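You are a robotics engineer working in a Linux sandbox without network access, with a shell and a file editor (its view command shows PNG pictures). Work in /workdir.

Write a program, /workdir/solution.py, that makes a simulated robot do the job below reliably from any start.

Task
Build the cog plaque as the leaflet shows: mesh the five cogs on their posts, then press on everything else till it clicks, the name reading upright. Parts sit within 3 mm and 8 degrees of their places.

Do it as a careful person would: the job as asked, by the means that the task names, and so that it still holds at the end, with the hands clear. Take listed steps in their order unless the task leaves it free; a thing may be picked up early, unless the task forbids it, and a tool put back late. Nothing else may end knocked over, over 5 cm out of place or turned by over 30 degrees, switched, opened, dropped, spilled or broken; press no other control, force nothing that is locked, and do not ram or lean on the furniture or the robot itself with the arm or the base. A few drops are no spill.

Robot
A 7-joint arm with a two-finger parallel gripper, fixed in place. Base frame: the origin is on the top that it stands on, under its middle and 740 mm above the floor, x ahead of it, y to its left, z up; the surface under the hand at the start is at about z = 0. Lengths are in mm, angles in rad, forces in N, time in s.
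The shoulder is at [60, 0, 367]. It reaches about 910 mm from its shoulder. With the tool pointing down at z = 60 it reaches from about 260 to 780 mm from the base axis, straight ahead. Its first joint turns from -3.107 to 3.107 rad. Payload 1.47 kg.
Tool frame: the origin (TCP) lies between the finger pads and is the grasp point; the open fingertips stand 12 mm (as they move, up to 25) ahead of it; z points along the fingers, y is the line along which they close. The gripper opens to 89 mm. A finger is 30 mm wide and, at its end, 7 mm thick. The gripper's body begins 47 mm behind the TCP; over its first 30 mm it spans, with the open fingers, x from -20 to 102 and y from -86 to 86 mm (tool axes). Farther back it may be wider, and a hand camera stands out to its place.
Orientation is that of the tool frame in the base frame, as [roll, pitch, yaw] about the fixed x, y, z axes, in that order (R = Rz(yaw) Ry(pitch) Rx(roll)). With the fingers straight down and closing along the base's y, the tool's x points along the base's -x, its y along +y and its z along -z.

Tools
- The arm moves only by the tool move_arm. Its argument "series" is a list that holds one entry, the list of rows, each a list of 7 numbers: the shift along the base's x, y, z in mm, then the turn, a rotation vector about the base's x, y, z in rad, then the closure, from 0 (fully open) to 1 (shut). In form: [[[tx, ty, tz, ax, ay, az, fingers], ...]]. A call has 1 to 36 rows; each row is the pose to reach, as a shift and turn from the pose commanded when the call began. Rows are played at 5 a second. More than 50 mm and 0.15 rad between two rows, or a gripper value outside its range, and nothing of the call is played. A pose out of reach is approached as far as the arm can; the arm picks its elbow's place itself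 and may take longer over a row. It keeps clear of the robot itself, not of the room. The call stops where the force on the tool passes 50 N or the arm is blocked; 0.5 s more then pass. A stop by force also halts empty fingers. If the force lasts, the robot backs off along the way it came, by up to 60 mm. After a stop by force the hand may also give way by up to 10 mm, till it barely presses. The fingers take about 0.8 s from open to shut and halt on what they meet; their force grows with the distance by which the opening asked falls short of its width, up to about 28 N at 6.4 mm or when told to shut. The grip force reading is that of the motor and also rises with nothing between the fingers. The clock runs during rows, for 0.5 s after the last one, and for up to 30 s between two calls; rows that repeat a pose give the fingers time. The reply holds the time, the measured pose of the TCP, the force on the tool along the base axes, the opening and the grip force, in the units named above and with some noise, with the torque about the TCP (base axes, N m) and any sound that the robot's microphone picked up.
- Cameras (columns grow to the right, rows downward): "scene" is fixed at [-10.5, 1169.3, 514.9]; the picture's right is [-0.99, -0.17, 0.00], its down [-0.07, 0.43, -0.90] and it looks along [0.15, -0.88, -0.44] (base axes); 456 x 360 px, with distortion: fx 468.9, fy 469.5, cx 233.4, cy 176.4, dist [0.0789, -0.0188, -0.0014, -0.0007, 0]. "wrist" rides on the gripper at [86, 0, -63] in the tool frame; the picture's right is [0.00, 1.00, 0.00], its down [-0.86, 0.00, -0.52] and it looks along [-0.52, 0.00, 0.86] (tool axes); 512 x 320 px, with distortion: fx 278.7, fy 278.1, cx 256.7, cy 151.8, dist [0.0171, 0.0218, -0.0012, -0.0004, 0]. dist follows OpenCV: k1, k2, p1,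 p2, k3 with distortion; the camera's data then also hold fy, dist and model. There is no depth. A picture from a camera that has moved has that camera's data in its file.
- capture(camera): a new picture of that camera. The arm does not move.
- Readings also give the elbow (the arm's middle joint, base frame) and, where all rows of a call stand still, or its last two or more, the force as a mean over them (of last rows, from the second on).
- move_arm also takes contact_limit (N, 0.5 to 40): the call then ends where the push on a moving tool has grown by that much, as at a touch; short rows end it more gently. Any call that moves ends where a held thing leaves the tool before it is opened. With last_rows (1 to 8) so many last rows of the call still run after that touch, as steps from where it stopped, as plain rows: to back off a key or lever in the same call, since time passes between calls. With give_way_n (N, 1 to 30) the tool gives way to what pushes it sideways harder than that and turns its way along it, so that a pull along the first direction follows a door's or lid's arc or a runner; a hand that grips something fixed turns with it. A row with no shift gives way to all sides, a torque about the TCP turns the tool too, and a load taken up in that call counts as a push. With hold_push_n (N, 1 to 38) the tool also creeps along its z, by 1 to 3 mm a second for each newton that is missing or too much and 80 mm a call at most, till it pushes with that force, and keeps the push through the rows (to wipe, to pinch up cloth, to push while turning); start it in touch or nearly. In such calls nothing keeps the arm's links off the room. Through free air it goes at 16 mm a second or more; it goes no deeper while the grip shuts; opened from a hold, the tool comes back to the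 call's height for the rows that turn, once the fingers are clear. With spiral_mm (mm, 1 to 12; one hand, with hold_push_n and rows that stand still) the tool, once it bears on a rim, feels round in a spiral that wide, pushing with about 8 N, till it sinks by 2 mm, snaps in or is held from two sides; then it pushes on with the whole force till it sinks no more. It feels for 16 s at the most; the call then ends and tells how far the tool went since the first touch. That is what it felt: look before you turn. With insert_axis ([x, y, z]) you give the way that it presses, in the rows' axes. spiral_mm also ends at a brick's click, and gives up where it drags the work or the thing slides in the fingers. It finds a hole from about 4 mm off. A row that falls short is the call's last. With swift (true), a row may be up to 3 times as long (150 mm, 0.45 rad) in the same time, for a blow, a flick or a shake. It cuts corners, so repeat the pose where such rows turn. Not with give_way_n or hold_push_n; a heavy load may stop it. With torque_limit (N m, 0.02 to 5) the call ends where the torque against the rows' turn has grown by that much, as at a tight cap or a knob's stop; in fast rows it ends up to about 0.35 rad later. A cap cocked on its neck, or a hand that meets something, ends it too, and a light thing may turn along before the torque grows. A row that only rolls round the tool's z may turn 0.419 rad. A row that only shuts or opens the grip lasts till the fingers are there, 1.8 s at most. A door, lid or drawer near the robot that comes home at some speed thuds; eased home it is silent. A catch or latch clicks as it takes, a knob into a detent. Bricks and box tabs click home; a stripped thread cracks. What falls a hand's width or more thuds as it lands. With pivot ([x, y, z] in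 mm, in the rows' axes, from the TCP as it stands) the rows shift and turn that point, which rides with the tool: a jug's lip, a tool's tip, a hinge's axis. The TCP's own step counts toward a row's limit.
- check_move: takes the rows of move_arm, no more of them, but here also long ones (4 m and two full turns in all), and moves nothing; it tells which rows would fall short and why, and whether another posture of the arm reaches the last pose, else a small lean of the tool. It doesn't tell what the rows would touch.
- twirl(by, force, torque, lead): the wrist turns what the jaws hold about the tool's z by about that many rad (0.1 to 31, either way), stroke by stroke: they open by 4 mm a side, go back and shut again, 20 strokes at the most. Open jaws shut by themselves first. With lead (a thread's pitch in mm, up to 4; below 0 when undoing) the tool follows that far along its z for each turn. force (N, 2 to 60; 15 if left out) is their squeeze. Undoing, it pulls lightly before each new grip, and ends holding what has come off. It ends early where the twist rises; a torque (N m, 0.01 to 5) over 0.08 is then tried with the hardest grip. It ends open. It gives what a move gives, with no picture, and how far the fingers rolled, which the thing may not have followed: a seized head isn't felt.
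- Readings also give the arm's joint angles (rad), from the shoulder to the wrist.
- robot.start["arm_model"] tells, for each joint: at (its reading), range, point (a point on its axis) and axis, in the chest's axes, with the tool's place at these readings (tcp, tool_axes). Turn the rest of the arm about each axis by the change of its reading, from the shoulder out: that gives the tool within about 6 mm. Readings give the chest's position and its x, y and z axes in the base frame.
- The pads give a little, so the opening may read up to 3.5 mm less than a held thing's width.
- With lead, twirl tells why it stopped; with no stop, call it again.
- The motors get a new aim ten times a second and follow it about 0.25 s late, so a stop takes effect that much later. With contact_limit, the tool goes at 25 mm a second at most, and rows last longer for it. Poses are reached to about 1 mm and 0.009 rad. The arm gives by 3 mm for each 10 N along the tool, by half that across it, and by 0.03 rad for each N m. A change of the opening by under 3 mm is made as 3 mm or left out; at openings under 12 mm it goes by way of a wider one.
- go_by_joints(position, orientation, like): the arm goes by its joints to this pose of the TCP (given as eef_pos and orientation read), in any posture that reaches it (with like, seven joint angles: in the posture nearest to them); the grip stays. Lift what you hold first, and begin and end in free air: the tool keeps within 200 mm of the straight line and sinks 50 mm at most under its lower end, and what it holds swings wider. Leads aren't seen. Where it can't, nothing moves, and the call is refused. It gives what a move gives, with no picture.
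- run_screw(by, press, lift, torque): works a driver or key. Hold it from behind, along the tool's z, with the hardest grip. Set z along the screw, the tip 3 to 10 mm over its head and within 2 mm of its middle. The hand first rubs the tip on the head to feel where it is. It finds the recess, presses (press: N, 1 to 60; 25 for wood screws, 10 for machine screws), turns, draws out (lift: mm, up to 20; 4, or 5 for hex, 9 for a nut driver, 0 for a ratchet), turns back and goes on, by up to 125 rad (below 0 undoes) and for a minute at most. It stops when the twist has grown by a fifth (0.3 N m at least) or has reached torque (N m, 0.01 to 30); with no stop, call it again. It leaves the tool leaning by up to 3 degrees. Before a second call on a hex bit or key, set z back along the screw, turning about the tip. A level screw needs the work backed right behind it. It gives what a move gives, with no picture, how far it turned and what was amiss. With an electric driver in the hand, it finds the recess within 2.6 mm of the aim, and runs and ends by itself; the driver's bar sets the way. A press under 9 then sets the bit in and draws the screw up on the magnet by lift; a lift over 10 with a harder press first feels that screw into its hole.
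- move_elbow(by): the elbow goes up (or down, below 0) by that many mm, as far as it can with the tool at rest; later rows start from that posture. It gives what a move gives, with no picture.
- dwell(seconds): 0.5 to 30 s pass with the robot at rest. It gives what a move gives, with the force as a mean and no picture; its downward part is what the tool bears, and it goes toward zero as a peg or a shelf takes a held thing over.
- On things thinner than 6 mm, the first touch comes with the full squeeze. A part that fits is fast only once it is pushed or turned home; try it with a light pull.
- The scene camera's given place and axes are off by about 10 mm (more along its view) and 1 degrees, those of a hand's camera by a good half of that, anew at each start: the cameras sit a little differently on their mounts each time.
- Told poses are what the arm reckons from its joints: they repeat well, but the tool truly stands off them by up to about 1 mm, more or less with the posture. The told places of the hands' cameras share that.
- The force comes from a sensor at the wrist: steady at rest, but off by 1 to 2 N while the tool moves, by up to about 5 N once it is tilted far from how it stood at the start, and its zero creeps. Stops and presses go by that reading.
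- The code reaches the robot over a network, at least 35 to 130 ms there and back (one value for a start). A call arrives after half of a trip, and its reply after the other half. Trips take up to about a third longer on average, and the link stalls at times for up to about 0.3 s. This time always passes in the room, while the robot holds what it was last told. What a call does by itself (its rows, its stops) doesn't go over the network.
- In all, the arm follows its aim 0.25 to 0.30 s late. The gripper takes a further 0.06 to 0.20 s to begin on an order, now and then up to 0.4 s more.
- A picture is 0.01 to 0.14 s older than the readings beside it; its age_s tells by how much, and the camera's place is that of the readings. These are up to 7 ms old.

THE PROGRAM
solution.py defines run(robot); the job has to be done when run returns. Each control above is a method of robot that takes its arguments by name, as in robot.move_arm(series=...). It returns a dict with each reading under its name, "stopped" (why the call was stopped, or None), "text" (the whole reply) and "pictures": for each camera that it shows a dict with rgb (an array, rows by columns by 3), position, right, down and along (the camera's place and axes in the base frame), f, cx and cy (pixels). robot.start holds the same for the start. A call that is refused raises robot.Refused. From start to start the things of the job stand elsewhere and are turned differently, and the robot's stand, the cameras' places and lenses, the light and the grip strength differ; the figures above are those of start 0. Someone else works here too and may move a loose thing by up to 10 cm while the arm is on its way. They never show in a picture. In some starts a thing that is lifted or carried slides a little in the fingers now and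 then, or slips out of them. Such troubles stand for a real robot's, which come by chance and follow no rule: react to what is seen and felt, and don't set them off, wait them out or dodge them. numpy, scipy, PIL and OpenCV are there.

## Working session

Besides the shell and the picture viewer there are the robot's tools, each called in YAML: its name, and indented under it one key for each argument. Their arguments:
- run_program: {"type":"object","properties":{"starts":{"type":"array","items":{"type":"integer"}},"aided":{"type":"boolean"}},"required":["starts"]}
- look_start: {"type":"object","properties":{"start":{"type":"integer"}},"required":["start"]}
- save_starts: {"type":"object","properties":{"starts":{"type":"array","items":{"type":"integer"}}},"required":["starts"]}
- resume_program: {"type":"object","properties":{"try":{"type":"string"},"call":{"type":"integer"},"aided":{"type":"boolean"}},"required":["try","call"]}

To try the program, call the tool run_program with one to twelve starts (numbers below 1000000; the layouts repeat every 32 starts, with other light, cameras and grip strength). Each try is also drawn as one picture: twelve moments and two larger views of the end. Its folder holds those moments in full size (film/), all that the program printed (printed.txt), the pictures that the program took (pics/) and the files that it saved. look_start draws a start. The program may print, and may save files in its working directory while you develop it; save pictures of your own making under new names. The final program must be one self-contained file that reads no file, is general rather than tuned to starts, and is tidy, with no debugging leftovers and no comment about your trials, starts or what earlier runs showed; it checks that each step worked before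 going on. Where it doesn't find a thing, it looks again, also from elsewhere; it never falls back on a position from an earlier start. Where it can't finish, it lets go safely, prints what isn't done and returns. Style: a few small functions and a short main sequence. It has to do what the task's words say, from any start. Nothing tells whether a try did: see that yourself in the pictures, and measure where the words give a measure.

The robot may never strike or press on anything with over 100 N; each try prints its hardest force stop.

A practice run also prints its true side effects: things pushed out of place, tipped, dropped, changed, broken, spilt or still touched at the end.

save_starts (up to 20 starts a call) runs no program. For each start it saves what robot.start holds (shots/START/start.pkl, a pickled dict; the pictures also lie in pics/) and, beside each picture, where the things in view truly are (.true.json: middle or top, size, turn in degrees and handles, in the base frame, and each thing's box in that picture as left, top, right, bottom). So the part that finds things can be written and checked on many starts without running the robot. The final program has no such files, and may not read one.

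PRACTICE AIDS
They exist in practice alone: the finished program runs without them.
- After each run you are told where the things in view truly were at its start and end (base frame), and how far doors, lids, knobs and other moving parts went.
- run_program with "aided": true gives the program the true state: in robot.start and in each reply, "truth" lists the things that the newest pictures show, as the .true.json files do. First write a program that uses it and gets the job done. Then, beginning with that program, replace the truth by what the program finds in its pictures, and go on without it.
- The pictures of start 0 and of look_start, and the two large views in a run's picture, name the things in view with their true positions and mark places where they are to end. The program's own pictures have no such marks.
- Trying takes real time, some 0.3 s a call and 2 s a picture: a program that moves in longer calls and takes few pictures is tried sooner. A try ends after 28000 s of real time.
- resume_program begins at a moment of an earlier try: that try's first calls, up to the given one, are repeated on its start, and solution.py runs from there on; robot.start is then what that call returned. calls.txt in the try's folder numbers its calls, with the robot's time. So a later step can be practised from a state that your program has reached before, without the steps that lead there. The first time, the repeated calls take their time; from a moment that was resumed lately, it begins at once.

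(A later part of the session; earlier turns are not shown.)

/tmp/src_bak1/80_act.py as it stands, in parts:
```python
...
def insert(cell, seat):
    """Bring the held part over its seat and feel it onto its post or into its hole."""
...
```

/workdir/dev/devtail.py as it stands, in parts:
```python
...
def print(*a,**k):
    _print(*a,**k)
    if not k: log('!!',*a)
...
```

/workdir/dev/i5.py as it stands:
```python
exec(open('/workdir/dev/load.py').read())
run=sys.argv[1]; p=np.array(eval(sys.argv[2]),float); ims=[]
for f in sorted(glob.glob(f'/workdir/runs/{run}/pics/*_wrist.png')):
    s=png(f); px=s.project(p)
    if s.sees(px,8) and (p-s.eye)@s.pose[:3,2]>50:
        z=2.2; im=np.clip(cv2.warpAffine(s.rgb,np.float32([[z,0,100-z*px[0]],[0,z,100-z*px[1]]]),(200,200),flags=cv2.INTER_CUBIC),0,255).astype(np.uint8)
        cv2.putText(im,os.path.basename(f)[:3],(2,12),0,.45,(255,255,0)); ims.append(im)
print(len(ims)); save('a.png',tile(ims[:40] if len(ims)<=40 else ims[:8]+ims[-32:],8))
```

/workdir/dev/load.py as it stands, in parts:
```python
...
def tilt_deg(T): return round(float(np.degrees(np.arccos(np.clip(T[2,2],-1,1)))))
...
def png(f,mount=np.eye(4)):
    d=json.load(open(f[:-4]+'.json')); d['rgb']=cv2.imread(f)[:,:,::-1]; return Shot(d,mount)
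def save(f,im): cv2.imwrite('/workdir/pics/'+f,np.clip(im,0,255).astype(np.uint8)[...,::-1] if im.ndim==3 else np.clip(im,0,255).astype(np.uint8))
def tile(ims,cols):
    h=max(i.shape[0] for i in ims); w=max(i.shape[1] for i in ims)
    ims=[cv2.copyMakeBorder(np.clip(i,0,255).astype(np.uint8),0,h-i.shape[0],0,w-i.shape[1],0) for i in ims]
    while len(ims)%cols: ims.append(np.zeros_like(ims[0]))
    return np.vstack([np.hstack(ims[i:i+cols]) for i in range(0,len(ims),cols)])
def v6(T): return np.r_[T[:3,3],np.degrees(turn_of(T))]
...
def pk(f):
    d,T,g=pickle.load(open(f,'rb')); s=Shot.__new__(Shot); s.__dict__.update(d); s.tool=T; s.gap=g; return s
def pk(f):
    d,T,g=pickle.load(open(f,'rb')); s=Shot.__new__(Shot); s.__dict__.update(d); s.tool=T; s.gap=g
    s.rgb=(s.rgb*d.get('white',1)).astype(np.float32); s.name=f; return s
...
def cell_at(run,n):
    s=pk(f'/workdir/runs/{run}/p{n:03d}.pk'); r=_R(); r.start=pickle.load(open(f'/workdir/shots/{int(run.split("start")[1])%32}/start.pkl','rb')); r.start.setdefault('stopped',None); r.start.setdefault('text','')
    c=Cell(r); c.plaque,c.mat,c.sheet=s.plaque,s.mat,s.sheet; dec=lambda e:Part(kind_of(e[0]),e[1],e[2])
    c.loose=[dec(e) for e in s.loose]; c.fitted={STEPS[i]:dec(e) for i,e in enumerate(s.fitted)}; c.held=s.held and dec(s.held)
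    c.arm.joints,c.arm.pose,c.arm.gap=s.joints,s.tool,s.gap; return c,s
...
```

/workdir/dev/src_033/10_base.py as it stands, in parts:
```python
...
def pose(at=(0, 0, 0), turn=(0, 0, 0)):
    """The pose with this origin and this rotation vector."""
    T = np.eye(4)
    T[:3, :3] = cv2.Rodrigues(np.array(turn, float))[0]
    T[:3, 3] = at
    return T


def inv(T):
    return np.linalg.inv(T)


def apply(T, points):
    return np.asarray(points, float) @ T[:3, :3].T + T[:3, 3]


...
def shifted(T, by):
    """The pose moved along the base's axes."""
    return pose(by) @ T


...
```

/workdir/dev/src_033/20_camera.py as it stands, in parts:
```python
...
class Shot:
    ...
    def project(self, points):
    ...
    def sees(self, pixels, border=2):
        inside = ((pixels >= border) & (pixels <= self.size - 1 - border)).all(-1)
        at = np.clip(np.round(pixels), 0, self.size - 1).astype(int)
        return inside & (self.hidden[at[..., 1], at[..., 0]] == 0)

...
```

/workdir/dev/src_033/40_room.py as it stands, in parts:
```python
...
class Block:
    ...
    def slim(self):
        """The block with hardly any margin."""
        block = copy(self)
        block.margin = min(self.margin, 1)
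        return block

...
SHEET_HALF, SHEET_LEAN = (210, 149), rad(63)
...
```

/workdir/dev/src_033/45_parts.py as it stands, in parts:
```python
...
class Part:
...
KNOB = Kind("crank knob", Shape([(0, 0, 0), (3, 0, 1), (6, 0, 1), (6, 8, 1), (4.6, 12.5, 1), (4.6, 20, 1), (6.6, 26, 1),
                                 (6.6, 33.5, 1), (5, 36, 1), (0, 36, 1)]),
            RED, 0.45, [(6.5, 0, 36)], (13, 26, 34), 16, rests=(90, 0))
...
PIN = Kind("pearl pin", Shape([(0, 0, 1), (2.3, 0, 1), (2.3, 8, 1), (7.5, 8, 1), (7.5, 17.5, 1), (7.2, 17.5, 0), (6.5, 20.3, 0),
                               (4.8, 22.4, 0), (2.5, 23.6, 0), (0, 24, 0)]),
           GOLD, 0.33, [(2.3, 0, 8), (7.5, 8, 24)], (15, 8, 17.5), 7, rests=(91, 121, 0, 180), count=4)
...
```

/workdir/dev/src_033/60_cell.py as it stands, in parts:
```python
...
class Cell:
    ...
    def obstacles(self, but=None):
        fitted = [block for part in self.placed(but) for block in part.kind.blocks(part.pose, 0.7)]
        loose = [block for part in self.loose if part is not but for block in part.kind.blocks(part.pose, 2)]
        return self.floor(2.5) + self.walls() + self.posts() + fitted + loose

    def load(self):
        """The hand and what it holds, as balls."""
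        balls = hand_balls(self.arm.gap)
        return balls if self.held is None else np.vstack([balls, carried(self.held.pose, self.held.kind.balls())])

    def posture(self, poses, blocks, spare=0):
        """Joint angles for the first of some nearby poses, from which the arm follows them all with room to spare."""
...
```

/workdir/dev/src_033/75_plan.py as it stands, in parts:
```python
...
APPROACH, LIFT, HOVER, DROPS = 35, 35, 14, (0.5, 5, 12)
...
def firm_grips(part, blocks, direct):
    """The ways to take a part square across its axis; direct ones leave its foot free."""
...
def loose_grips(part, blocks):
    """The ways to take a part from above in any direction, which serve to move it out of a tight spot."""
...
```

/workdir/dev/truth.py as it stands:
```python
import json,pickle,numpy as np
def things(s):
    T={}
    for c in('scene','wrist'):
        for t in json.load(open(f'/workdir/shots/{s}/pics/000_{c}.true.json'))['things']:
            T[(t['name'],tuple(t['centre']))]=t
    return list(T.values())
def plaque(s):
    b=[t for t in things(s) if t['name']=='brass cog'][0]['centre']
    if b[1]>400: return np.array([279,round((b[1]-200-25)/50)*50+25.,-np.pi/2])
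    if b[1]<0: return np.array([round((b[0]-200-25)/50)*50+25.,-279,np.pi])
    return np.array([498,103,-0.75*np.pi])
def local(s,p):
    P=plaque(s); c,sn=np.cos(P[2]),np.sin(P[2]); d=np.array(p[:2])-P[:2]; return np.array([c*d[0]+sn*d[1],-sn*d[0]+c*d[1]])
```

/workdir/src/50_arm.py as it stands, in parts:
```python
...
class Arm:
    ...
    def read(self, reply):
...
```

```bash
cd /workdir; python3 dev/i5.py 033_start121 314,-89,12; cat > dev/j1.py <<'E'
exec(open('/workdir/dev/load.py').read())
c,s=cell_at('029_start57',49)
for p in c.loose: print(p.kind.name,p.middle,apply(inv(c.mat),p.middle),tilt_deg(p.pose))
part=[p for p in c.loose if p.kind is KNOB][-1]
wide=c.obstacles(but=part); slim=[b.slim() for b in wide]
print(v6(inv(c.mat)@part.pose), inv(c.mat)[:3,:3]@part.pose[:3,2])
for dx in (0,-0.5,0.5,1,2):
  P=Part(KNOB,shifted(part.pose,c.mat[:3,0]*dx))
  for nm,gs in (('direct',firm_grips(P,wide,True)),('firm',firm_grips(P,wide,False)),('loose',loose_grips(P,wide)),('firm slim',firm_grips(P,slim,False)),('loose slim',loose_grips(P,slim))):
    gs=sorted(gs,key=lambda g:g.cost); print(dx,nm,len(gs),[(np.degrees(g.key).round(),round(g.width,1),round(g.cost,1),c.posture([P.pose@g.pose@pose(-Z*APPROACH),P.pose@g.pose,shifted(P.pose@g.pose,Z*LIFT)],slim) is not None) for g in gs[:4]])
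E
python3 dev/j1.py
```

```text
85
rose cap [406.35 189.53  15.74] [ 85.92 127.15  15.68] 3
rose cap [134.65 526.62   9.25] [-251.57 -144.03    9.18] 1
rose cap [152.48 475.16  17.79] [-200.09 -126.28   17.73] 5
rose cap [ 88.25 491.18   9.3 ] [-216.21 -190.49    9.24] 4
rose cap [369.   -90.84  17.12] [366.23  89.39  17.05] 11
name plate [219.31  75.3    9.49] [199.87 -60.05   9.42] 3
dial [315.17  60.44  12.45] [214.88  35.79  12.39] 10
pearl pin [282.66 -39.32  11.12] [314.59   3.13  11.06] 84
pearl pin [248.41 -70.04  19.73] [345.25 -31.17  19.67] 2
pearl pin [408.93   4.57  10.81] [270.88 129.47  10.75] 89
pearl pin [339.7  -21.6   11.13] [296.95  60.19  11.06] 92
crank knob [314.72 -88.99  12.66] [364.3   35.11  12.6 ] 90
[363.93  53.11  12.6   69.94  67.47 -65.99] [ 0.02 -1.   -0.  ]
0 direct 0 []
0 firm 0 []
0 loose 2 [(array([90.,  0.,  0.]), np.float64(36.2), np.float64(-1.5), True), (array([270.,   0.,   0.]), np.float64(36.2), np.float64(-1.5), True)]
0 firm slim 0 []
0 loose slim 2 [(array([90.,  0.,  0.]), np.float64(36.2), np.float64(-1.5), True), (array([270.,   0.,   0.]), np.float64(36.2), np.float64(-1.5), True)]
-0.5 direct 0 []
-0.5 firm 0 []
-0.5 loose 2 [(array([90.,  0.,  0.]), np.float64(36.2), np.float64(-1.3), True), (array([270.,   0.,   0.]), np.float64(36.2), np.float64(-1.3), True)]
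-0.5 firm slim 0 []
-0.5 loose slim 2 [(array([90.,  0.,  0.]), np.float64(36.2), np.float64(-1.3), True), (array([270.,   0.,   0.]), np.float64(36.2), np.float64(-1.3), True)]
0.5 direct 0 []
0.5 firm 0 []
0.5 loose 2 [(array([90.,  0.,  0.]), np.float64(36.2), np.float64(-1.7), True), (array([270.,   0.,   0.]), np.float64(36.2), np.float64(-1.7), True)]
0.5 firm slim 0 []
0.5 loose slim 2 [(array([90.,  0.,  0.]), np.float64(36.2), np.float64(-1.7), True), (array([270.,   0.,   0.]), np.float64(36.2), np.float64(-1.7), True)]
1 direct 0 []
1 firm 0 []
1 loose 2 [(array([90.,  0.,  0.]), np.float64(36.2), np.float64(-1.9), True), (array([270.,   0.,   0.]), np.float64(36.2), np.float64(-1.9), True)]
1 firm slim 0 []
1 loose slim 2 [(array([90.,  0.,  0.]), np.float64(36.2), np.float64(-1.9), True), (array([270.,   0.,   0.]), np.float64(36.2), np.float64(-1.9), True)]
2 direct 0 []
2 firm 0 []
2 loose 4 [(array([90.,  0.,  0.]), np.float64(36.2), np.float64(-1.7), True), (array([270.,   0.,   0.]), np.float64(36.2), np.float64(-1.7), True), (array([270.,  18.,   0.]), np.float64(36.2), np.float64(-1.2), True), (array([ 90., -18.,   0.]), np.float64(36.2), np.float64(-1.2), True)]
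2 firm slim 0 []
2 loose slim 4 [(array([90.,  0.,  0.]), np.float64(36.2), np.float64(-1.7), True), (array([270.,   0.,   0.]), np.float64(36.2), np.float64(-1.7), True), (array([270.,  18.,   0.]), np.float64(36.2), np.float64(-1.2), True), (array([ 90., -18.,   0.]), np.float64(36.2), np.float64(-1.2), True)]
```

View /workdir/pics/a.png

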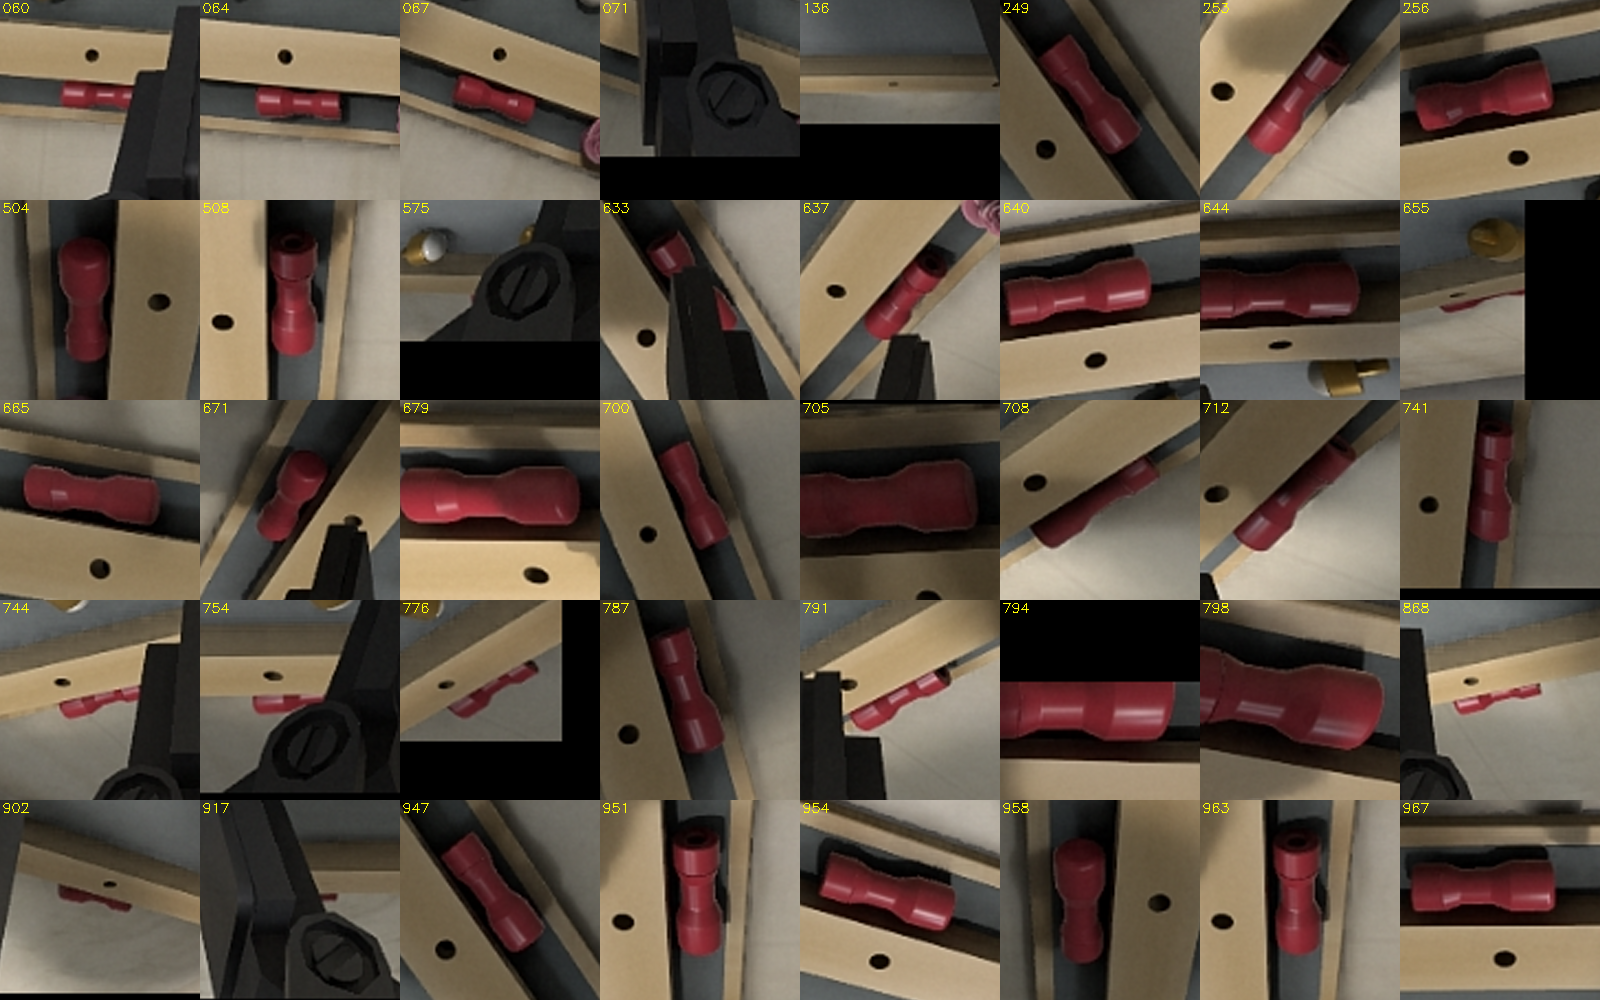

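```bash
cd /workdir; cat > dev/j2.py <<'E'
exec(open('/workdir/dev/load.py').read())
run=sys.argv[1]
T={int(l.split()[0]):float(l.split()[1]) for l in open(f'/workdir/runs/{run}/calls.txt')}
out=[]
for f in sorted(glob.glob(f'/workdir/runs/{run}/pics/*_wrist.png'),key=lambda f:int(os.path.basename(f).split('_')[0])):
    n=int(os.path.basename(f).split('_')[0]); d=json.load(open(f[:-4]+'.json')); e=np.array(d['position']); a=np.array(d['along'])
    out.append((n,T.get(n),e,a))
last=None
for n,t,e,a in out:
    if int(sys.argv[2])<=n<=int(sys.argv[3]) and [l for l in open(f'/workdir/runs/{run}/calls.txt') if l.startswith(f'{n} ') and 'capture' in l]: print(n,t,(e-a*(e[2]-12)/a[2])[:2].round(),end=' | ')
E
tail -1 runs/033_start130/calls.txt; python3 dev/j2.py 033_start130 480 1200; python3 -c "
import sys; sys.path.insert(0,'dev')
import truth
print()
for t in truth.things(2): print(t['name'],t['centre'])
"
```

```text
1064 1590.9 s capture
493 748.4 [ 419. -286.] | 507 771.0 [555. -91.] | 543 848.9 [ 175. -380.] | 553 860.5 [ 304. -348.] | 703 1062.6 [ 235. -352.] | 706 1065.9 [ 212. -299.] | 731 1096.3 [ 245. -352.] | 763 1134.5 [ 243. -351.] | 791 1166.8 [ 243. -352.] | 848 1240.1 [ 220. -356.] | 870 1269.5 [ 229. -347.] | 942 1405.9 [ 172. -289.] | 991 1472.1 [ 397. -211.] | 1001 1482.8 [ 308. -208.] | 1017 1515.3 [ 219. -273.] | 1021 1520.2 [ 211. -296.] | 1051 1575.7 [ 382. -117.] | 1061 1588.1 [ 453. -224.] | 1064 1590.9 [ 427. -260.] | 
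brass cog [637.0, -354.0, 15.0]
steel cog [819.0, -286.0, 12.0]
copper cog [792.0, -388.0, 15.0]
teal cog [615.0, -257.0, 15.0]
iron cog [757.0, -158.0, 15.0]
pink rose cap [561.0, -77.0, 9.0]
pink rose cap [343.0, -395.0, 15.0]
pink rose cap [500.0, -157.0, 15.0]
pink rose cap [122.0, -388.0, 15.0]
pink rose cap [458.0, -156.0, 15.0]
pearl pin [141.0, -339.0, 13.0]
pearl pin [104.0, -465.0, 8.0]
pearl pin [51.0, -284.0, 13.0]
pearl pin [158.0, -293.0, 13.0]
crank knob [57.0, -220.0, 12.0]
clock dial [204.0, -281.0, 11.0]
```

View /workdir/runs/033_start130/film.png

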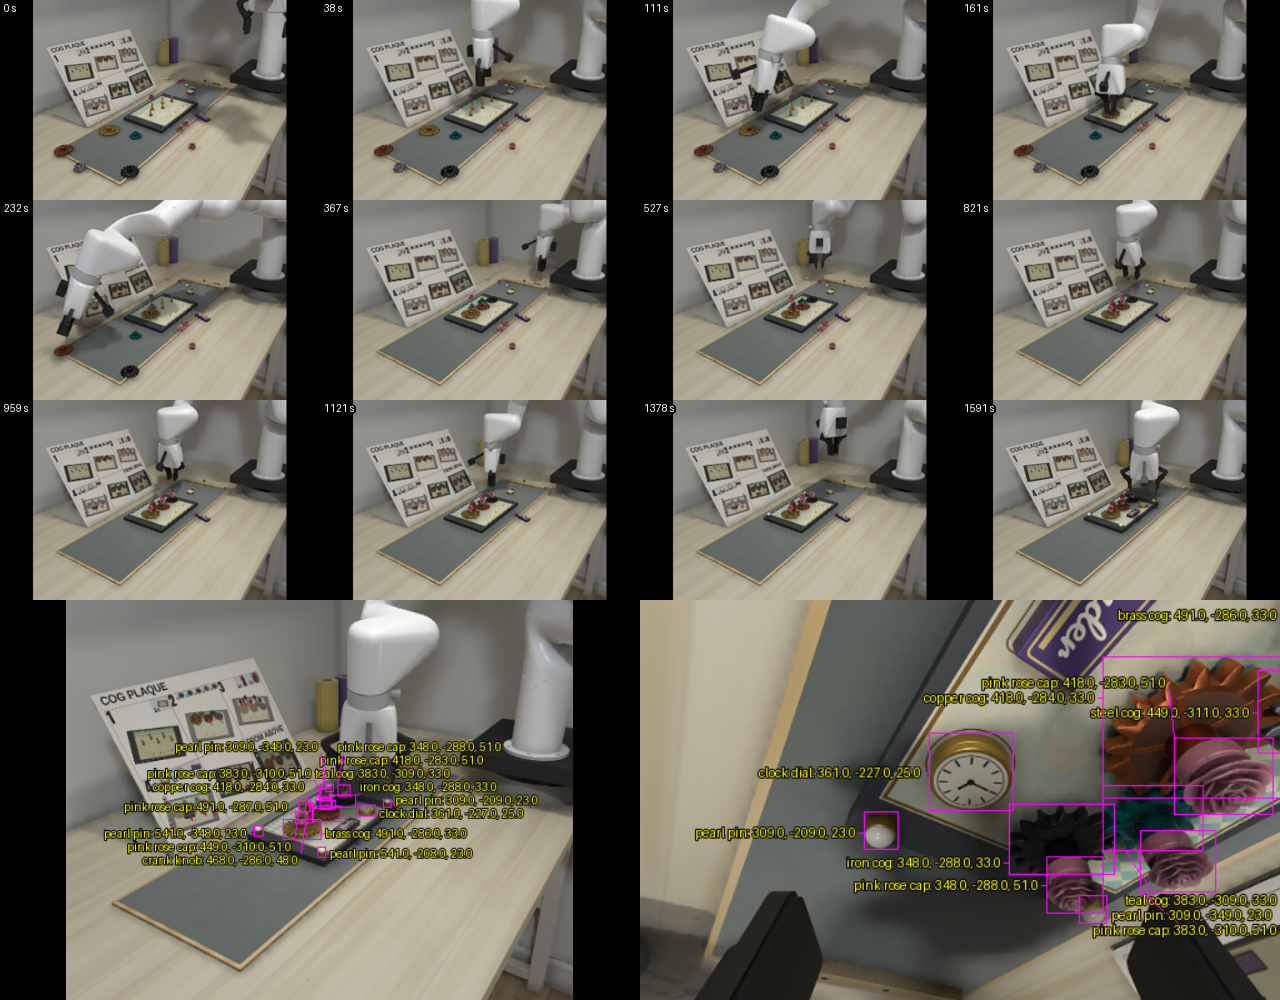

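```bash
cd /workdir; cat > dev/j3.py <<'E'
exec(open('/workdir/dev/load.py').read())
run=sys.argv[1]; p=np.array(eval(sys.argv[2]),float); ims=[]
for f in sorted(glob.glob(f'/workdir/runs/{run}/pics/*_wrist.png'),key=lambda f:int(os.path.basename(f).split('_')[0])):
    n=int(os.path.basename(f).split('_')[0])
    if not int(sys.argv[3])<=n<=int(sys.argv[4]): continue
    s=png(f); px=s.project(p)
    if s.sees(px,8) and 50<(p-s.eye)@s.pose[:3,2]<230:
        z=1.3; im=np.clip(cv2.warpAffine(s.rgb,np.float32([[z,0,80-z*px[0]],[0,z,80-z*px[1]]]),(160,160),flags=cv2.INTER_CUBIC),0,255).astype(np.uint8)
        cv2.putText(im,str(n),(2,12),0,.45,(255,255,0)); ims.append(im)
print(len(ims)); save('a.png',tile(ims[:60],10))
E
python3 dev/j3.py 033_start130 243,-352,12 640 900; ls -d runs/*start2 runs/*start34 runs/*start98; grep -A12 "== pearl" runs/031_start98/log.txt | grep "==\|^at" | cut -c1-170
```

```text
44
runs/006_start2
runs/019_start2
runs/020_start2
runs/025_start34
runs/031_start98
== pearl pin (-116, -70) 690.7
at [ 139.5 -335.    13.5] tilt 91 yaw -75.2 key [ -91.  -237.8] [12.7  0.  17.5] 15 27 stage err [ 0.5  1.  -0.5] tilt 91/91
== pearl pin (-116, -70) 720.5
at [ 233.2 -360.    13.6] tilt 91 yaw -150.8 key [  84.  -124.9] [-24.7  -0.   22. ] 15 27 direct err [ 0.2  0.  -0.4] tilt 91/91
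== pearl pin (-116, 70) 771.8
at [ 160.3 -292.2   13.5] tilt 91 yaw 178.3 key [  84.  -124.9] [-24.7  -0.   22. ] 15 27 direct err [-0.7 -0.2 -0.5] tilt 91/91
== pearl pin (116, 70) 840.7
at [  52.3 -287.4   13.5] tilt 91 yaw 109.1 key [  84.  -124.7] [-24.7   0.   22.5] 15 27 direct err [-0.7  0.6 -0.5] tilt 91/91
== pearl pin (116, -70) 912.2
at [ 103.7 -465.     7.4] tilt 91 yaw 54.3 key [  84.  -124.9] [-24.7   0.   22. ] 15 27 direct err [-0.3  0.  -0.6] tilt 91/91
== dial (64.2, -52) 982.6
```

View /workdir/pics/a.png

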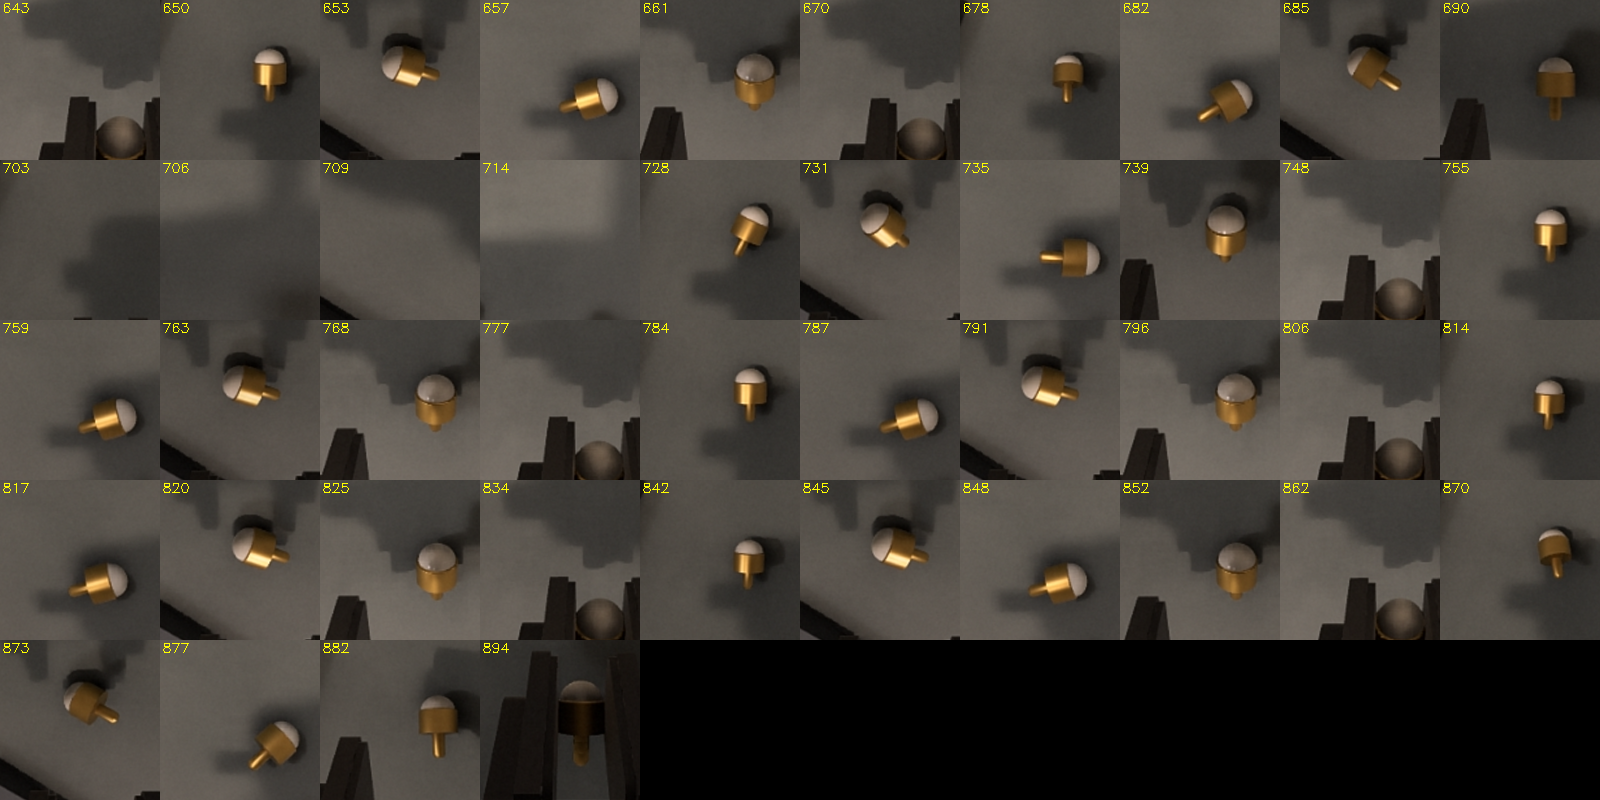

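```bash
cd /workdir; grep -n -A14 "== pearl pin (-116, -70) 720" runs/031_start98/log.txt | cut -c1-150 | head -8; grep -n -A8 "== pearl" runs/029_start88/log.txt | grep "==\|-at \|shut\|last" | cut -c1-190; ls -d runs/*start24 runs/*start56 runs/*start88; python3 dev/j3.py 033_start120 536,-167,10 1 1200
```

```text
146:== pearl pin (-116, -70) 720.5
147-examine 88 [np.float64(0.56), np.float64(0.49)] tilt 87
148-bedded [(0.39, 87), (0.5, 91), (0.25, 121)]
149-at [ 233.2 -360.    13.6] tilt 91 yaw -150.8 key [  84.  -124.9] [-24.7  -0.   22. ] 15 27 direct err [ 0.2  0.  -0.4] tilt 91/91
150-last look 90 0.51 [-0.2 -0.2 -0.1] err [-0.  -0.1 -0.6] tilt 91/91
151-short 0.2 shut t 739.0 [ 248.1 -357.3   32.7] F [0.1 0.9 0.6] gap 14.7 28.2 
152-in hand 91 [48 38 37 14 13] [-2.3 -0.  -0.1] [ 0.1 -1.2  0. ] err [0.5 0.9 1.4] tilt 12/14
153-marks [1.1 0.7 0.9 0.7 0.7]
195:== pearl pin (-116, -70) 959.3
198-at [ 292.8 -213.8   13.7] tilt 91 yaw -38.9 key [37.5  0.   0. ] [ 3.3  8.6 19.4] 21 33 loose err [-0.2  0.2 -0.3] tilt 91/91
199-last look 114 0.5 [-0.1  0.9 -0.1] err [-0.1  1.1 -0.4] tilt 91/91
200-short -0.3 shut t 993.1 [ 283.  -219.7   32.8] F [-0.5 -0.2 -0.1] gap 14.8 28.0 
202:== pearl pin (-116, -70) 1005.8
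205-at [627.3 233.3  13.7] tilt 91 yaw -67.6 key [  84.  -124.9] [-24.7   0.   22. ] 15 27 direct err [ 0.3 -0.7  0.7] tilt 91/91
206-last look 117 0.41 [ 1.3  0.9 -0.1] err [1.6 0.1 0.6] tilt 91/91
207-short 0.3 shut t 1025.2 [642.1 241.3  33. ] F [-0.5 -0.2  0.4] gap 14.8 28.2 
215:== pearl pin (-116, 70) 1073.4
218-at [317.2 -51.3  15.9] tilt 121 yaw 48.0 key [ 136. -169.] [-17.9  -0.   11.5] 15 27 stage err [ 0.2 -1.3  1.9] tilt 121/91
219-last look 122 0.24 [-2.4  1.  -0.1] err [-1.1 -1.   1.9] tilt 121/91
220-short 0.6 shut t 1104.2 [308.9 -51.1  37.7] F [-0.3 -0.6  0.6] gap 14.8 28.2 
224:== pearl pin (-116, 70) 1114.6
229-at [ 355.8 -149.8   13.7] tilt 91 yaw -168.2 key [  84.  -124.9] [-24.7  -0.   22. ] 15 27 direct err [-0.2 -0.8 -0.3] tilt 91/91
230-last look 129 0.39 [ 0.  -0.6 -0.1] err [-0.1 -1.4 -0.4] tilt 91/91
231-short -0.0 shut t 1157.9 [ 366.  -161.9   32.6] F [-0.2 -0.2  0.2] gap 14.8 27.7 
235:== pearl pin (116, 70) 1186.2
238-at [ 536.  -167.3    7.7] tilt 91 yaw -103.7 key [ 45.   0. -11.] [ 5.7  9.1 23.8] 21 33 loose err [ 0.  -0.3 -0.3] tilt 91/91
239-last look 133 0.0 [0. 0. 0.] err [ -47.  -141.3   -4.3] tilt 91/180
241:== pearl pin (116, 70) 1225.9
245:== pearl pin (116, 70) 1235.4
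248-at [ 535.6 -167.1    7.7] tilt 91 yaw -98.3 key [ 45.   0. -11.] [ 5.7  9.1 23.8] 21 33 loose err [-0.4 -0.1 -0.3] tilt 91/91
249-last look 138 0.0 [0. 0. 0.] err [ -47.4 -141.1   -4.3] tilt 91/180
251:== pearl pin (116, 70) 1302.1
255:== pearl pin (116, 70) 1310.7
258-at [ 535.7 -167.1    7.7] tilt 91 yaw -39.5 key [ 45.   0. -11.] [ 5.7  9.1 23.7] 21 33 loose err [-0.3 -0.1 -0.3] tilt 91/91
259-last look 143 0.0 [0. 0. 0.] err [ -47.3 -141.1   -4.3] tilt 91/180
261:== pearl pin (116, 70) 1374.0
265:== pearl pin (116, 70) 1381.9
269-at [ 535.7 -166.8    7.7] tilt 91 yaw -158.2 key [ 45.   0. -11.] [ 5.8  9.1 23.7] 21 33 loose err [-0.3  0.2 -0.3] tilt 91/91
270-last look 149 0.0 [0. 0. 0.] err [ -47.3 -140.8   -4.3] tilt 91/180
272:== pearl pin (116, 70) 1448.8
276:== pearl pin (116, 70) 1456.6
279-at [ 535.9 -167.2    7.7] tilt 91 yaw -125.4 key [ 45.   0. -11.] [ 5.7  9.1 23.7] 21 33 loose err [-0.1 -0.2 -0.3] tilt 91/91
280-last look 154 0.0 [0. 0. 0.] err [ -47.1 -141.2   -4.3] tilt 91/180
282:== pearl pin (116, 70) 1515.2
287:== pearl pin (116, -70) 1523.0
291-at [ 535.7 -167.     7.7] tilt 91 yaw -58.2 key [ 45.   0. -11.] [ 5.7  9.1 23.7] 21 33 loose err [-0.3  0.  -0.3] tilt 91/91
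292-last look 160 0.0 [0. 0. 0.] err [ -47.3 -141.    -4.3] tilt 91/180
294:== pearl pin (116, -70) 1589.8
298:== pearl pin (116, -70) 1597.4
301-at [ 535.8 -167.2    7.7] tilt 91 yaw -76.3 key [ 45.   0. -11.] [ 5.7  9.1 23.8] 21 33 loose err [-0.2 -0.2 -0.3] tilt 91/91
302-last look 165 0.0 [0. 0. 0.] err [ -47.2 -141.2   -4.3] tilt 91/180
304:== pearl pin (116, -70) 1655.9
308:== pearl pin (116, -70) 1663.6
311-at [ 535.8 -167.     7.7] tilt 91 yaw -21.3 key [ 45.   0. -11.] [ 5.8  9.1 23.8] 21 33 loose err [-0.2 -0.  -0.3] tilt 91/91
312-last look 170 0.0 [0. 0. 0.] err [ -47.2 -141.    -4.3] tilt 91/180
314:== pearl pin (116, -70) 1723.3
318:== pearl pin (116, -70) 1731.2
321-at [ 535.8 -166.9    7.7] tilt 91 yaw -100.7 key [ 45.   0. -11.] [ 5.7  9.1 23.8] 21 33 loose err [-0.2  0.1 -0.3] tilt 91/91
322-last look 175 0.0 [0. 0. 0.] err [ -47.2 -140.9   -4.3] tilt 91/180
324:== pearl pin (116, -70) 1791.6
328:== pearl pin (116, -70) 1799.6
331-at [ 535.9 -167.3    7.7] tilt 91 yaw -10.3 key [ 45.   0. -11.] [ 5.8  9.1 23.8] 21 33 loose err [-0.1 -0.3 -0.3] tilt 91/91
332-last look 180 0.0 [0. 0. 0.] err [ -47.1 -141.3   -4.3] tilt 91/180
334:== pearl pin (116, -70) 1862.4
339-== dial (64.2, -52) 1870.1
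342-at [391.7 -57.5  11.1] tilt 0 yaw -14.8 key [   0. -157.] [ 0. -0. 27.] 34 46 direct err [-0.3 -0.5  0.1] tilt 0/0 yaw -15/-15
457:== pearl pin (116, 70) 2347.8
460-at [ 535.8 -167.2    7.7] tilt 91 yaw -90.0 key [ 45.   0. -11.] [ 5.7  9.1 23.8] 21 33 loose err [-0.2 -0.2 -0.3] tilt 91/91
461-last look 235 0.0 [0. 0. 0.] err [ -47.2 -141.2   -4.3] tilt 91/180
463:== pearl pin (116, 70) 2378.3
467:== pearl pin (116, 70) 2386.2
470-at [ 535.8 -167.1    7.7] tilt 91 yaw -81.2 key [ 45.   0. -11.] [ 5.7  9.1 23.8] 21 33 loose err [-0.2 -0.1 -0.3] tilt 91/91
471-last look 240 0.0 [0. 0. 0.] err [ -47.2 -141.1   -4.3] tilt 91/180
473:== pearl pin (116, 70) 2445.5
477:== pearl pin (116, 70) 2453.3
480-at [ 535.9 -167.3    7.7] tilt 91 yaw -135.1 key [ 45.   0. -11.] [ 5.8  9.1 23.6] 21 33 loose err [-0.1 -0.3 -0.3] tilt 91/91
481-last look 245 0.0 [0. 0. 0.] err [ -47.1 -141.3   -4.3] tilt 91/180
483:== pearl pin (116, 70) 2512.6
487:== pearl pin (116, 70) 2520.5
491-at [ 535.8 -167.1    7.7] tilt 91 yaw -152.5 key [ 45.   0. -11.] [ 5.8  9.1 23.7] 21 33 loose err [-0.2 -0.1 -0.3] tilt 91/91
492-last look 251 0.0 [0. 0. 0.] err [ -47.2 -141.1   -4.3] tilt 91/180
494:== pearl pin (116, 70) 2588.8
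498:== pearl pin (116, 70) 2596.6
501-at [ 535.9 -167.1    7.7] tilt 91 yaw -39.5 key [ 45.   0. -11.] [ 5.8  9.1 23.8] 21 33 loose err [-0.1 -0.1 -0.3] tilt 91/91
502-last look 256 0.0 [0. 0. 0.] err [ -47.1 -141.1   -4.3] tilt 91/180
504:== pearl pin (116, 70) 2656.1
509:== pearl pin (116, -70) 2663.9
513-at [ 535.7 -167.     7.7] tilt 91 yaw -23.6 key [ 45.   0. -11.] [ 5.8  9.1 23.8] 21 33 loose err [-0.3  0.  -0.3] tilt 91/91
514-last look 262 0.0 [0. 0. 0.] err [ -47.3 -141.    -4.3] tilt 91/180
516:== pearl pin (116, -70) 2732.5
520:== pearl pin (116, -70) 2740.4
524-at [ 535.8 -167.1    7.7] tilt 91 yaw -112.9 key [ 45.   0. -11.] [ 5.7  9.1 23.8] 21 33 loose err [-0.2 -0.1 -0.3] tilt 91/91
525-last look 268 0.0 [0. 0. 0.] err [ -47.2 -141.1   -4.3] tilt 91/180
527:== pearl pin (116, -70) 2809.8
531:== pearl pin (116, -70) 2817.8
534-at [ 535.8 -167.1    7.7] tilt 91 yaw -59.6 key [ 45.   0. -11.] [ 5.7  9.1 23.7] 21 33 loose err [-0.2 -0.1 -0.3] tilt 91/91
535-last look 273 0.0 [0. 0. 0.] err [ -47.2 -141.1   -4.3] tilt 91/180
537:== pearl pin (116, -70) 2882.7
541:== pearl pin (116, -70) 2890.6
544-at [ 535.9 -167.2    7.7] tilt 91 yaw -63.0 key [ 45.   0. -11.] [ 5.7  9.1 23.7] 21 33 loose err [-0.1 -0.2 -0.3] tilt 91/91
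545-last look 278 0.0 [0. 0. 0.] err [ -47.1 -141.2   -4.3] tilt 91/180
547:== pearl pin (116, -70) 2955.9
551:== pearl pin (116, -70) 2964.0
555-at [ 535.9 -167.1    7.7] tilt 91 yaw -28.9 key [ 45.   0. -11.] [ 5.8  9.1 23.8] 21 33 loose err [-0.1 -0.1 -0.3] tilt 91/91
556-last look 284 0.0 [0. 0. 0.] err [ -47.1 -141.1   -4.3] tilt 91/180
558:== pearl pin (116, -70) 3039.9
runs/022_start24
runs/028_start56
runs/029_start88
runs/030_start88
5
```

View /workdir/pics/a.png

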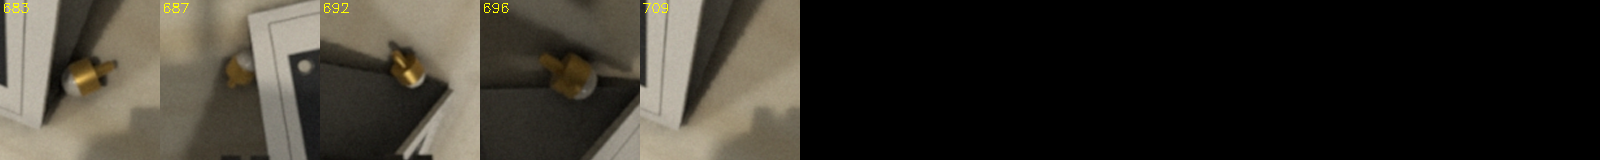

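```bash
cd /workdir; cat > dev/j4.py <<'E'
exec(open('/workdir/dev/load.py').read())
c,s=cell_at('029_start88',138)
part=[p for p in c.loose if p.kind is PIN][-1]
foot=c.sheet@pose([0,-SHEET_HALF[1],0])@pose(turn=-X*SHEET_LEAN)
print('foot',v6(foot)); print('pin in foot frame',apply(inv(foot),part.middle),inv(foot)[:3,:3]@part.pose[:3,2])
ims=[]
for n in range(135,139):
    s=pk(f'/workdir/runs/029_start88/p{n:03d}.pk'); im=np.clip(cv2.resize(s.rgb,None,fx=1.5,fy=1.5,interpolation=cv2.INTER_CUBIC)*1.3,0,255).astype(np.uint8)
    for x in (-SHEET_HALF[0],SHEET_HALF[0]):
      for p in [apply(c.sheet,[x,y,0]) for y in np.arange(-149,0,5)]+[apply(foot,[x,y,0]) for y in np.arange(0,130,5)]:
        if (p-s.eye)@s.pose[:3,2]>20:
            u,v=s.project(p)*1.5+.25; cv2.circle(im,(int(u),int(v)),1,(0,255,0),-1)
    ims.append(im)
save('a.png',tile(ims,2))
E
python3 dev/j4.py; cat runs/030_start88/log.txt | head -30 | cut -c1-180; grep -n -A8 "== pearl" runs/028_start56/log.txt | grep "==\|-at \|shut\|last" | cut -c1-190 | head -30
```

```text
foot [ 660.99   16.33    0.12    0.      0.   -131.04]
pin in foot frame [220.67  25.86   7.58] [-0.72 -0.7  -0.02]
== rose cap (77.6, 9.3) 741.2
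examine 1 [np.float64(0.96), np.float64(0.44)] tilt 4
bore [(-0.0, 0.7), (0.48, 0.65)]
bedded [(0.52, 170), (0.58, 180)]
at [674.2 257.1  15.6] tilt 180 yaw 4.9 key [ 180. -195.] [-0. -0.  6.] 22 34 stage err [0.2 0.1 0.6] tilt 180/171
last look 3 0.58 [ 0.4 -1.5 -0.1] err [ 0.7 -1.5  0.5] tilt 180/171
short 0.2 shut t 789.9 [675.1 256.   31.3] F [-0.7 -0.2  1.1] gap 23.7 28.1 
!! Trying again: there is no place to set the rose cap down.
== rose cap (77.6, 9.3) 797.6
examine 4 [np.float64(0.97), np.float64(0.45)] tilt 5
bore [(-0.0, 0.7), (0.48, 0.64)]
bedded [(0.51, 170), (0.55, 180)]
at [674.8 257.3  15.6] tilt 180 yaw 0.4 key [ 180. -195.] [-0. -0.  6.] 22 34 stage err [-0.2  0.3  0.6] tilt 180/171
last look 6 0.59 [ 0.6 -1.7 -0.1] err [ 0.4 -1.4  0.5] tilt 180/171
short 0.1 shut t 847.7 [675.7 256.4  31.2] F [-0.1  0.1  0.6] gap 23.2 27.7 
in hand 7 [37] [-1.3  0.1  0.6] [ 0.4  4.1 -1. ] err [ 0.9 -0.1  1.3] tilt 114/112
set down -5.0 t 860.2 [562.3 292.3  32.6] F [-0.5 -0.1  0.7] gap 23.2 28.0 ["stopped in row 11: the force on the tool changed by as much as was asked; the commanded pose now lies o
== rose cap (77.6, 9.3) 862.9
examine 8 [np.float64(0.65), np.float64(0.71)] tilt 79
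bore [(-0.0, 0.67), (-0.0, 0.41)]
bedded [(0.54, 78), (0.61, 84)]
at [568.2 294.8  16.4] tilt 84 yaw -19.9 key [  84.  -205.6] [-22.9   0.   16.5] 22 34 direct err [-0.8 -1.2 -0.6] tilt 84/79
last look 10 0.48 [1.  0.4 0. ] err [ 0.3 -1.5 -0.6] tilt 84/79
short 0.1 shut t 885.5 [582.3 296.1  32. ] F [-0.4 -0.2 -0.1] gap 22.8 27.9 
?? t 894.8 [387.9 121.6 138.7] gap 0.0 the held thing left the tool; the commanded pose is now the measured one ['heard: thud']
!! Trying again: the move was stopped: the held thing left the tool; the commanded pose is now the measured one.
== rose cap (77.6, 9.3) 897.9
examine 11 [np.float64(0.59), np.float64(0.41)] tilt 90
bore [(-0.0, 0.5), (-0.0, 0.33)]
bedded [(0.37, 90), (0.44, 84)]
155:== pearl pin (-116, -70) 704.4
158-at [ 293.6 -212.8   13.5] tilt 91 yaw -33.8 key [172.5   0.    0. ] [ 3.2  8.5 19.4] 20 32 loose err [ 0.6  0.2 -0.5] tilt 91/91
159-last look 89 0.53 [-0.2  0.1 -0.1] err [ 0.4  0.3 -0.6] tilt 91/91
160-short 0.8 shut t 733.0 [ 283.2 -219.5   33.9] F [-0.8 -0.7 -0.8] gap 16.8 27.0 
162:== pearl pin (-116, -70) 746.1
165-at [580.2 294.6  13.5] tilt 91 yaw -31.5 key [  84.  -124.9] [-24.7  -0.   22. ] 15 27 direct err [0.2 0.6 0.5] tilt 91/91
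166-last look 92 0.42 [-0.1  0.3 -0.2] err [0.1 0.9 0.3] tilt 91/91
167-short 0.4 shut t 764.8 [583.9 309.4  32.8] F [-0.8 -0.8 -0.4] gap 14.8 26.5 
174:== pearl pin (-116, 70) 812.5
177-at [317.3 -50.5  13.5] tilt 91 yaw 69.6 key [  84.  -124.9] [-24.7   0.   22. ] 15 27 direct err [ 0.3 -0.5 -0.5] tilt 91/91
178-last look 97 0.41 [-0.9  0.2 -0.1] err [-0.5 -0.4 -0.5] tilt 91/91
179-short 0.4 shut t 839.1 [309.3 -63.4  33. ] F [-1.  -0.3  0.7] gap 14.8 27.3 
185:== pearl pin (116, 70) 882.0
188-at [ 356.5 -149.2   13.5] tilt 91 yaw 51.8 key [  84.  -124.9] [-24.7  -0.   22. ] 15 27 direct err [ 0.5 -0.2 -0.5] tilt 91/91
189-last look 102 0.41 [ 0.3 -0.4 -0.1] err [ 0.8 -0.7 -0.6] tilt 91/91
190-short 0.2 shut t 902.0 [ 366.2 -161.7   32.7] F [-1.1 -0.3 -0.4] gap 14.8 26.4 
195:== pearl pin (116, -70) 938.3
199:== pearl pin (116, -70) 953.0
204:== pearl pin (116, -70) 980.1
209:== pearl pin (116, -70) 1005.8
214:== pearl pin (116, -70) 1034.4
219:== pearl pin (116, -70) 1061.3
224:== pearl pin (116, -70) 1088.2
229:== pearl pin (116, -70) 1116.0
234:== pearl pin (116, -70) 1143.0
238:== pearl pin (116, -70) 1161.5
244-== dial (64.2, -52) 1188.0
276:== pearl pin (116, -70) 1301.1
281:== pearl pin (116, -70) 1321.7
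286:== pearl pin (116, -70) 1349.1
```

View /workdir/pics/a.png

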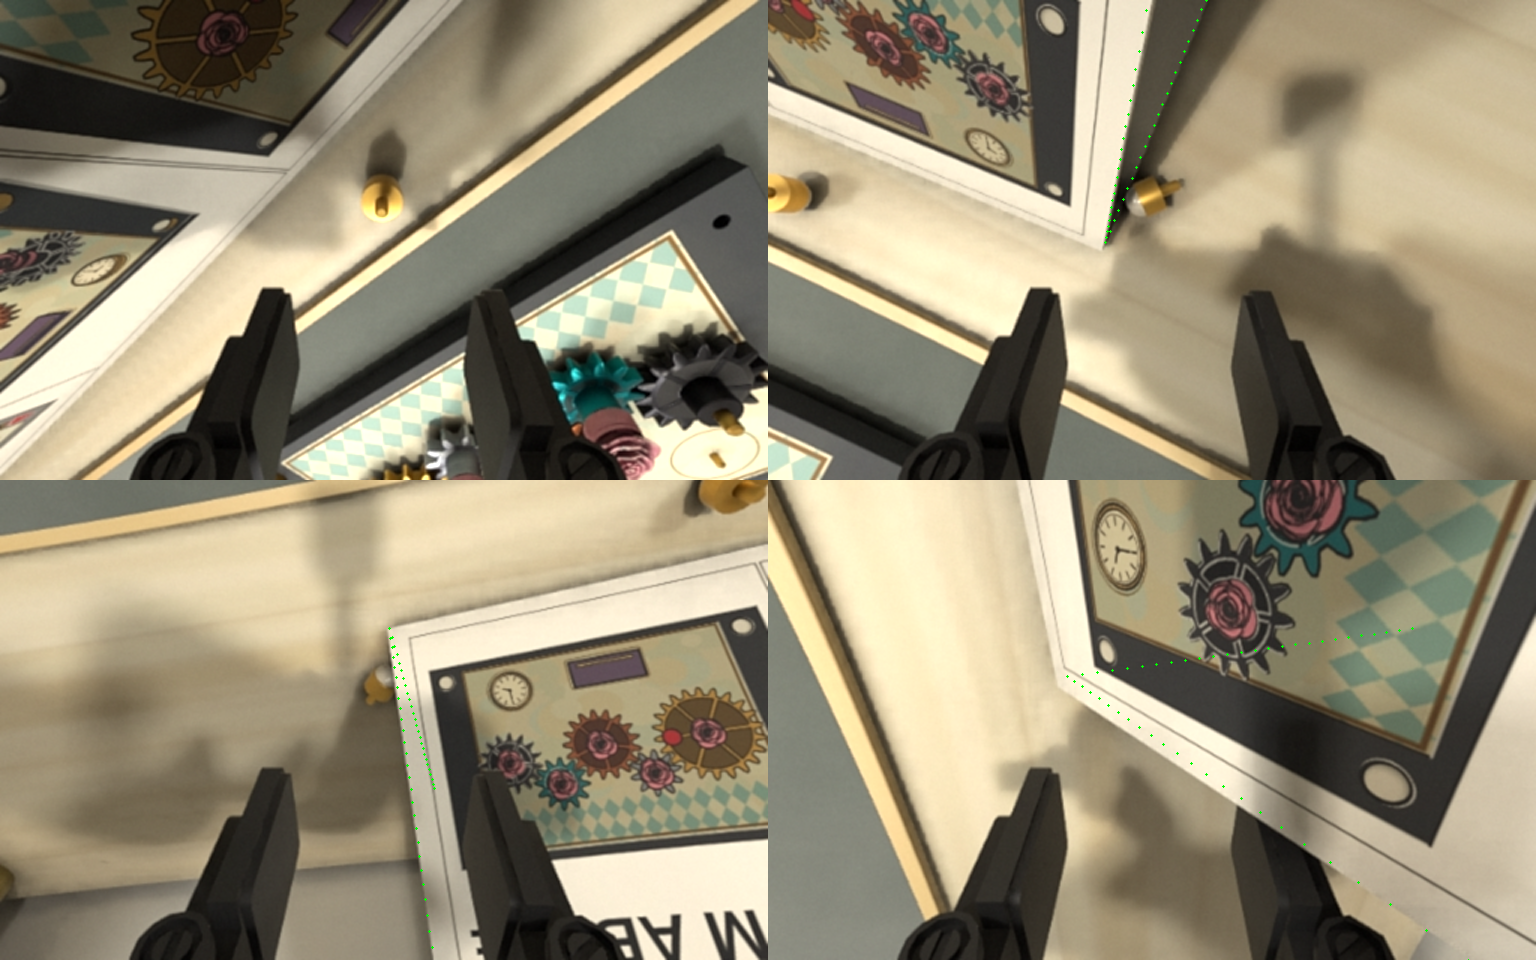

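```bash
cd /workdir; cat > dev/j5.py <<'E'
exec(open('/workdir/dev/load.py').read())
c,s=cell_at('029_start88',138)
foot=c.sheet@pose([0,-SHEET_HALF[1],0])@pose(turn=-X*SHEET_LEAN)
ims=[]
for n in (692,696,789,996):
    s=png(f'/workdir/runs/033_start120/pics/{n}_wrist.png'); im=np.clip(255*(cv2.resize(s.rgb,None,fx=1.5,fy=1.5,interpolation=cv2.INTER_CUBIC).clip(0,255)/255)**0.6,0,255).astype(np.uint8)
    print(apply(inv(foot),s.eye))
    for x in (SHEET_HALF[0],):
      for p in [apply(c.sheet,[x,y,0]) for y in np.arange(-149,150,10)]+[apply(foot,[x,y,0]) for y in np.arange(0,200,10)]:
        if (p-s.eye)@s.pose[:3,2]>20:
            u,v=s.project(p)*1.5+.25; cv2.circle(im,(int(u),int(v)),1,(0,255,0),-1)
    ims.append(im)
save('a.png',tile(ims,2))
E
python3 dev/j5.py; python3 - <<'E'
import json,glob
for f in glob.glob('/workdir/shots/24/pics/*.true.json'):
    d=json.load(open(f))
    for t in (d if isinstance(d,list) else d.get('things',[])):
        if 'leaf' in t['name']: print(t)
E
```

```text
[348.94  55.18 169.18]
[312.05 -16.97 125.48]
[346.32  36.72 289.58]
[347.48  37.07 290.28]
```

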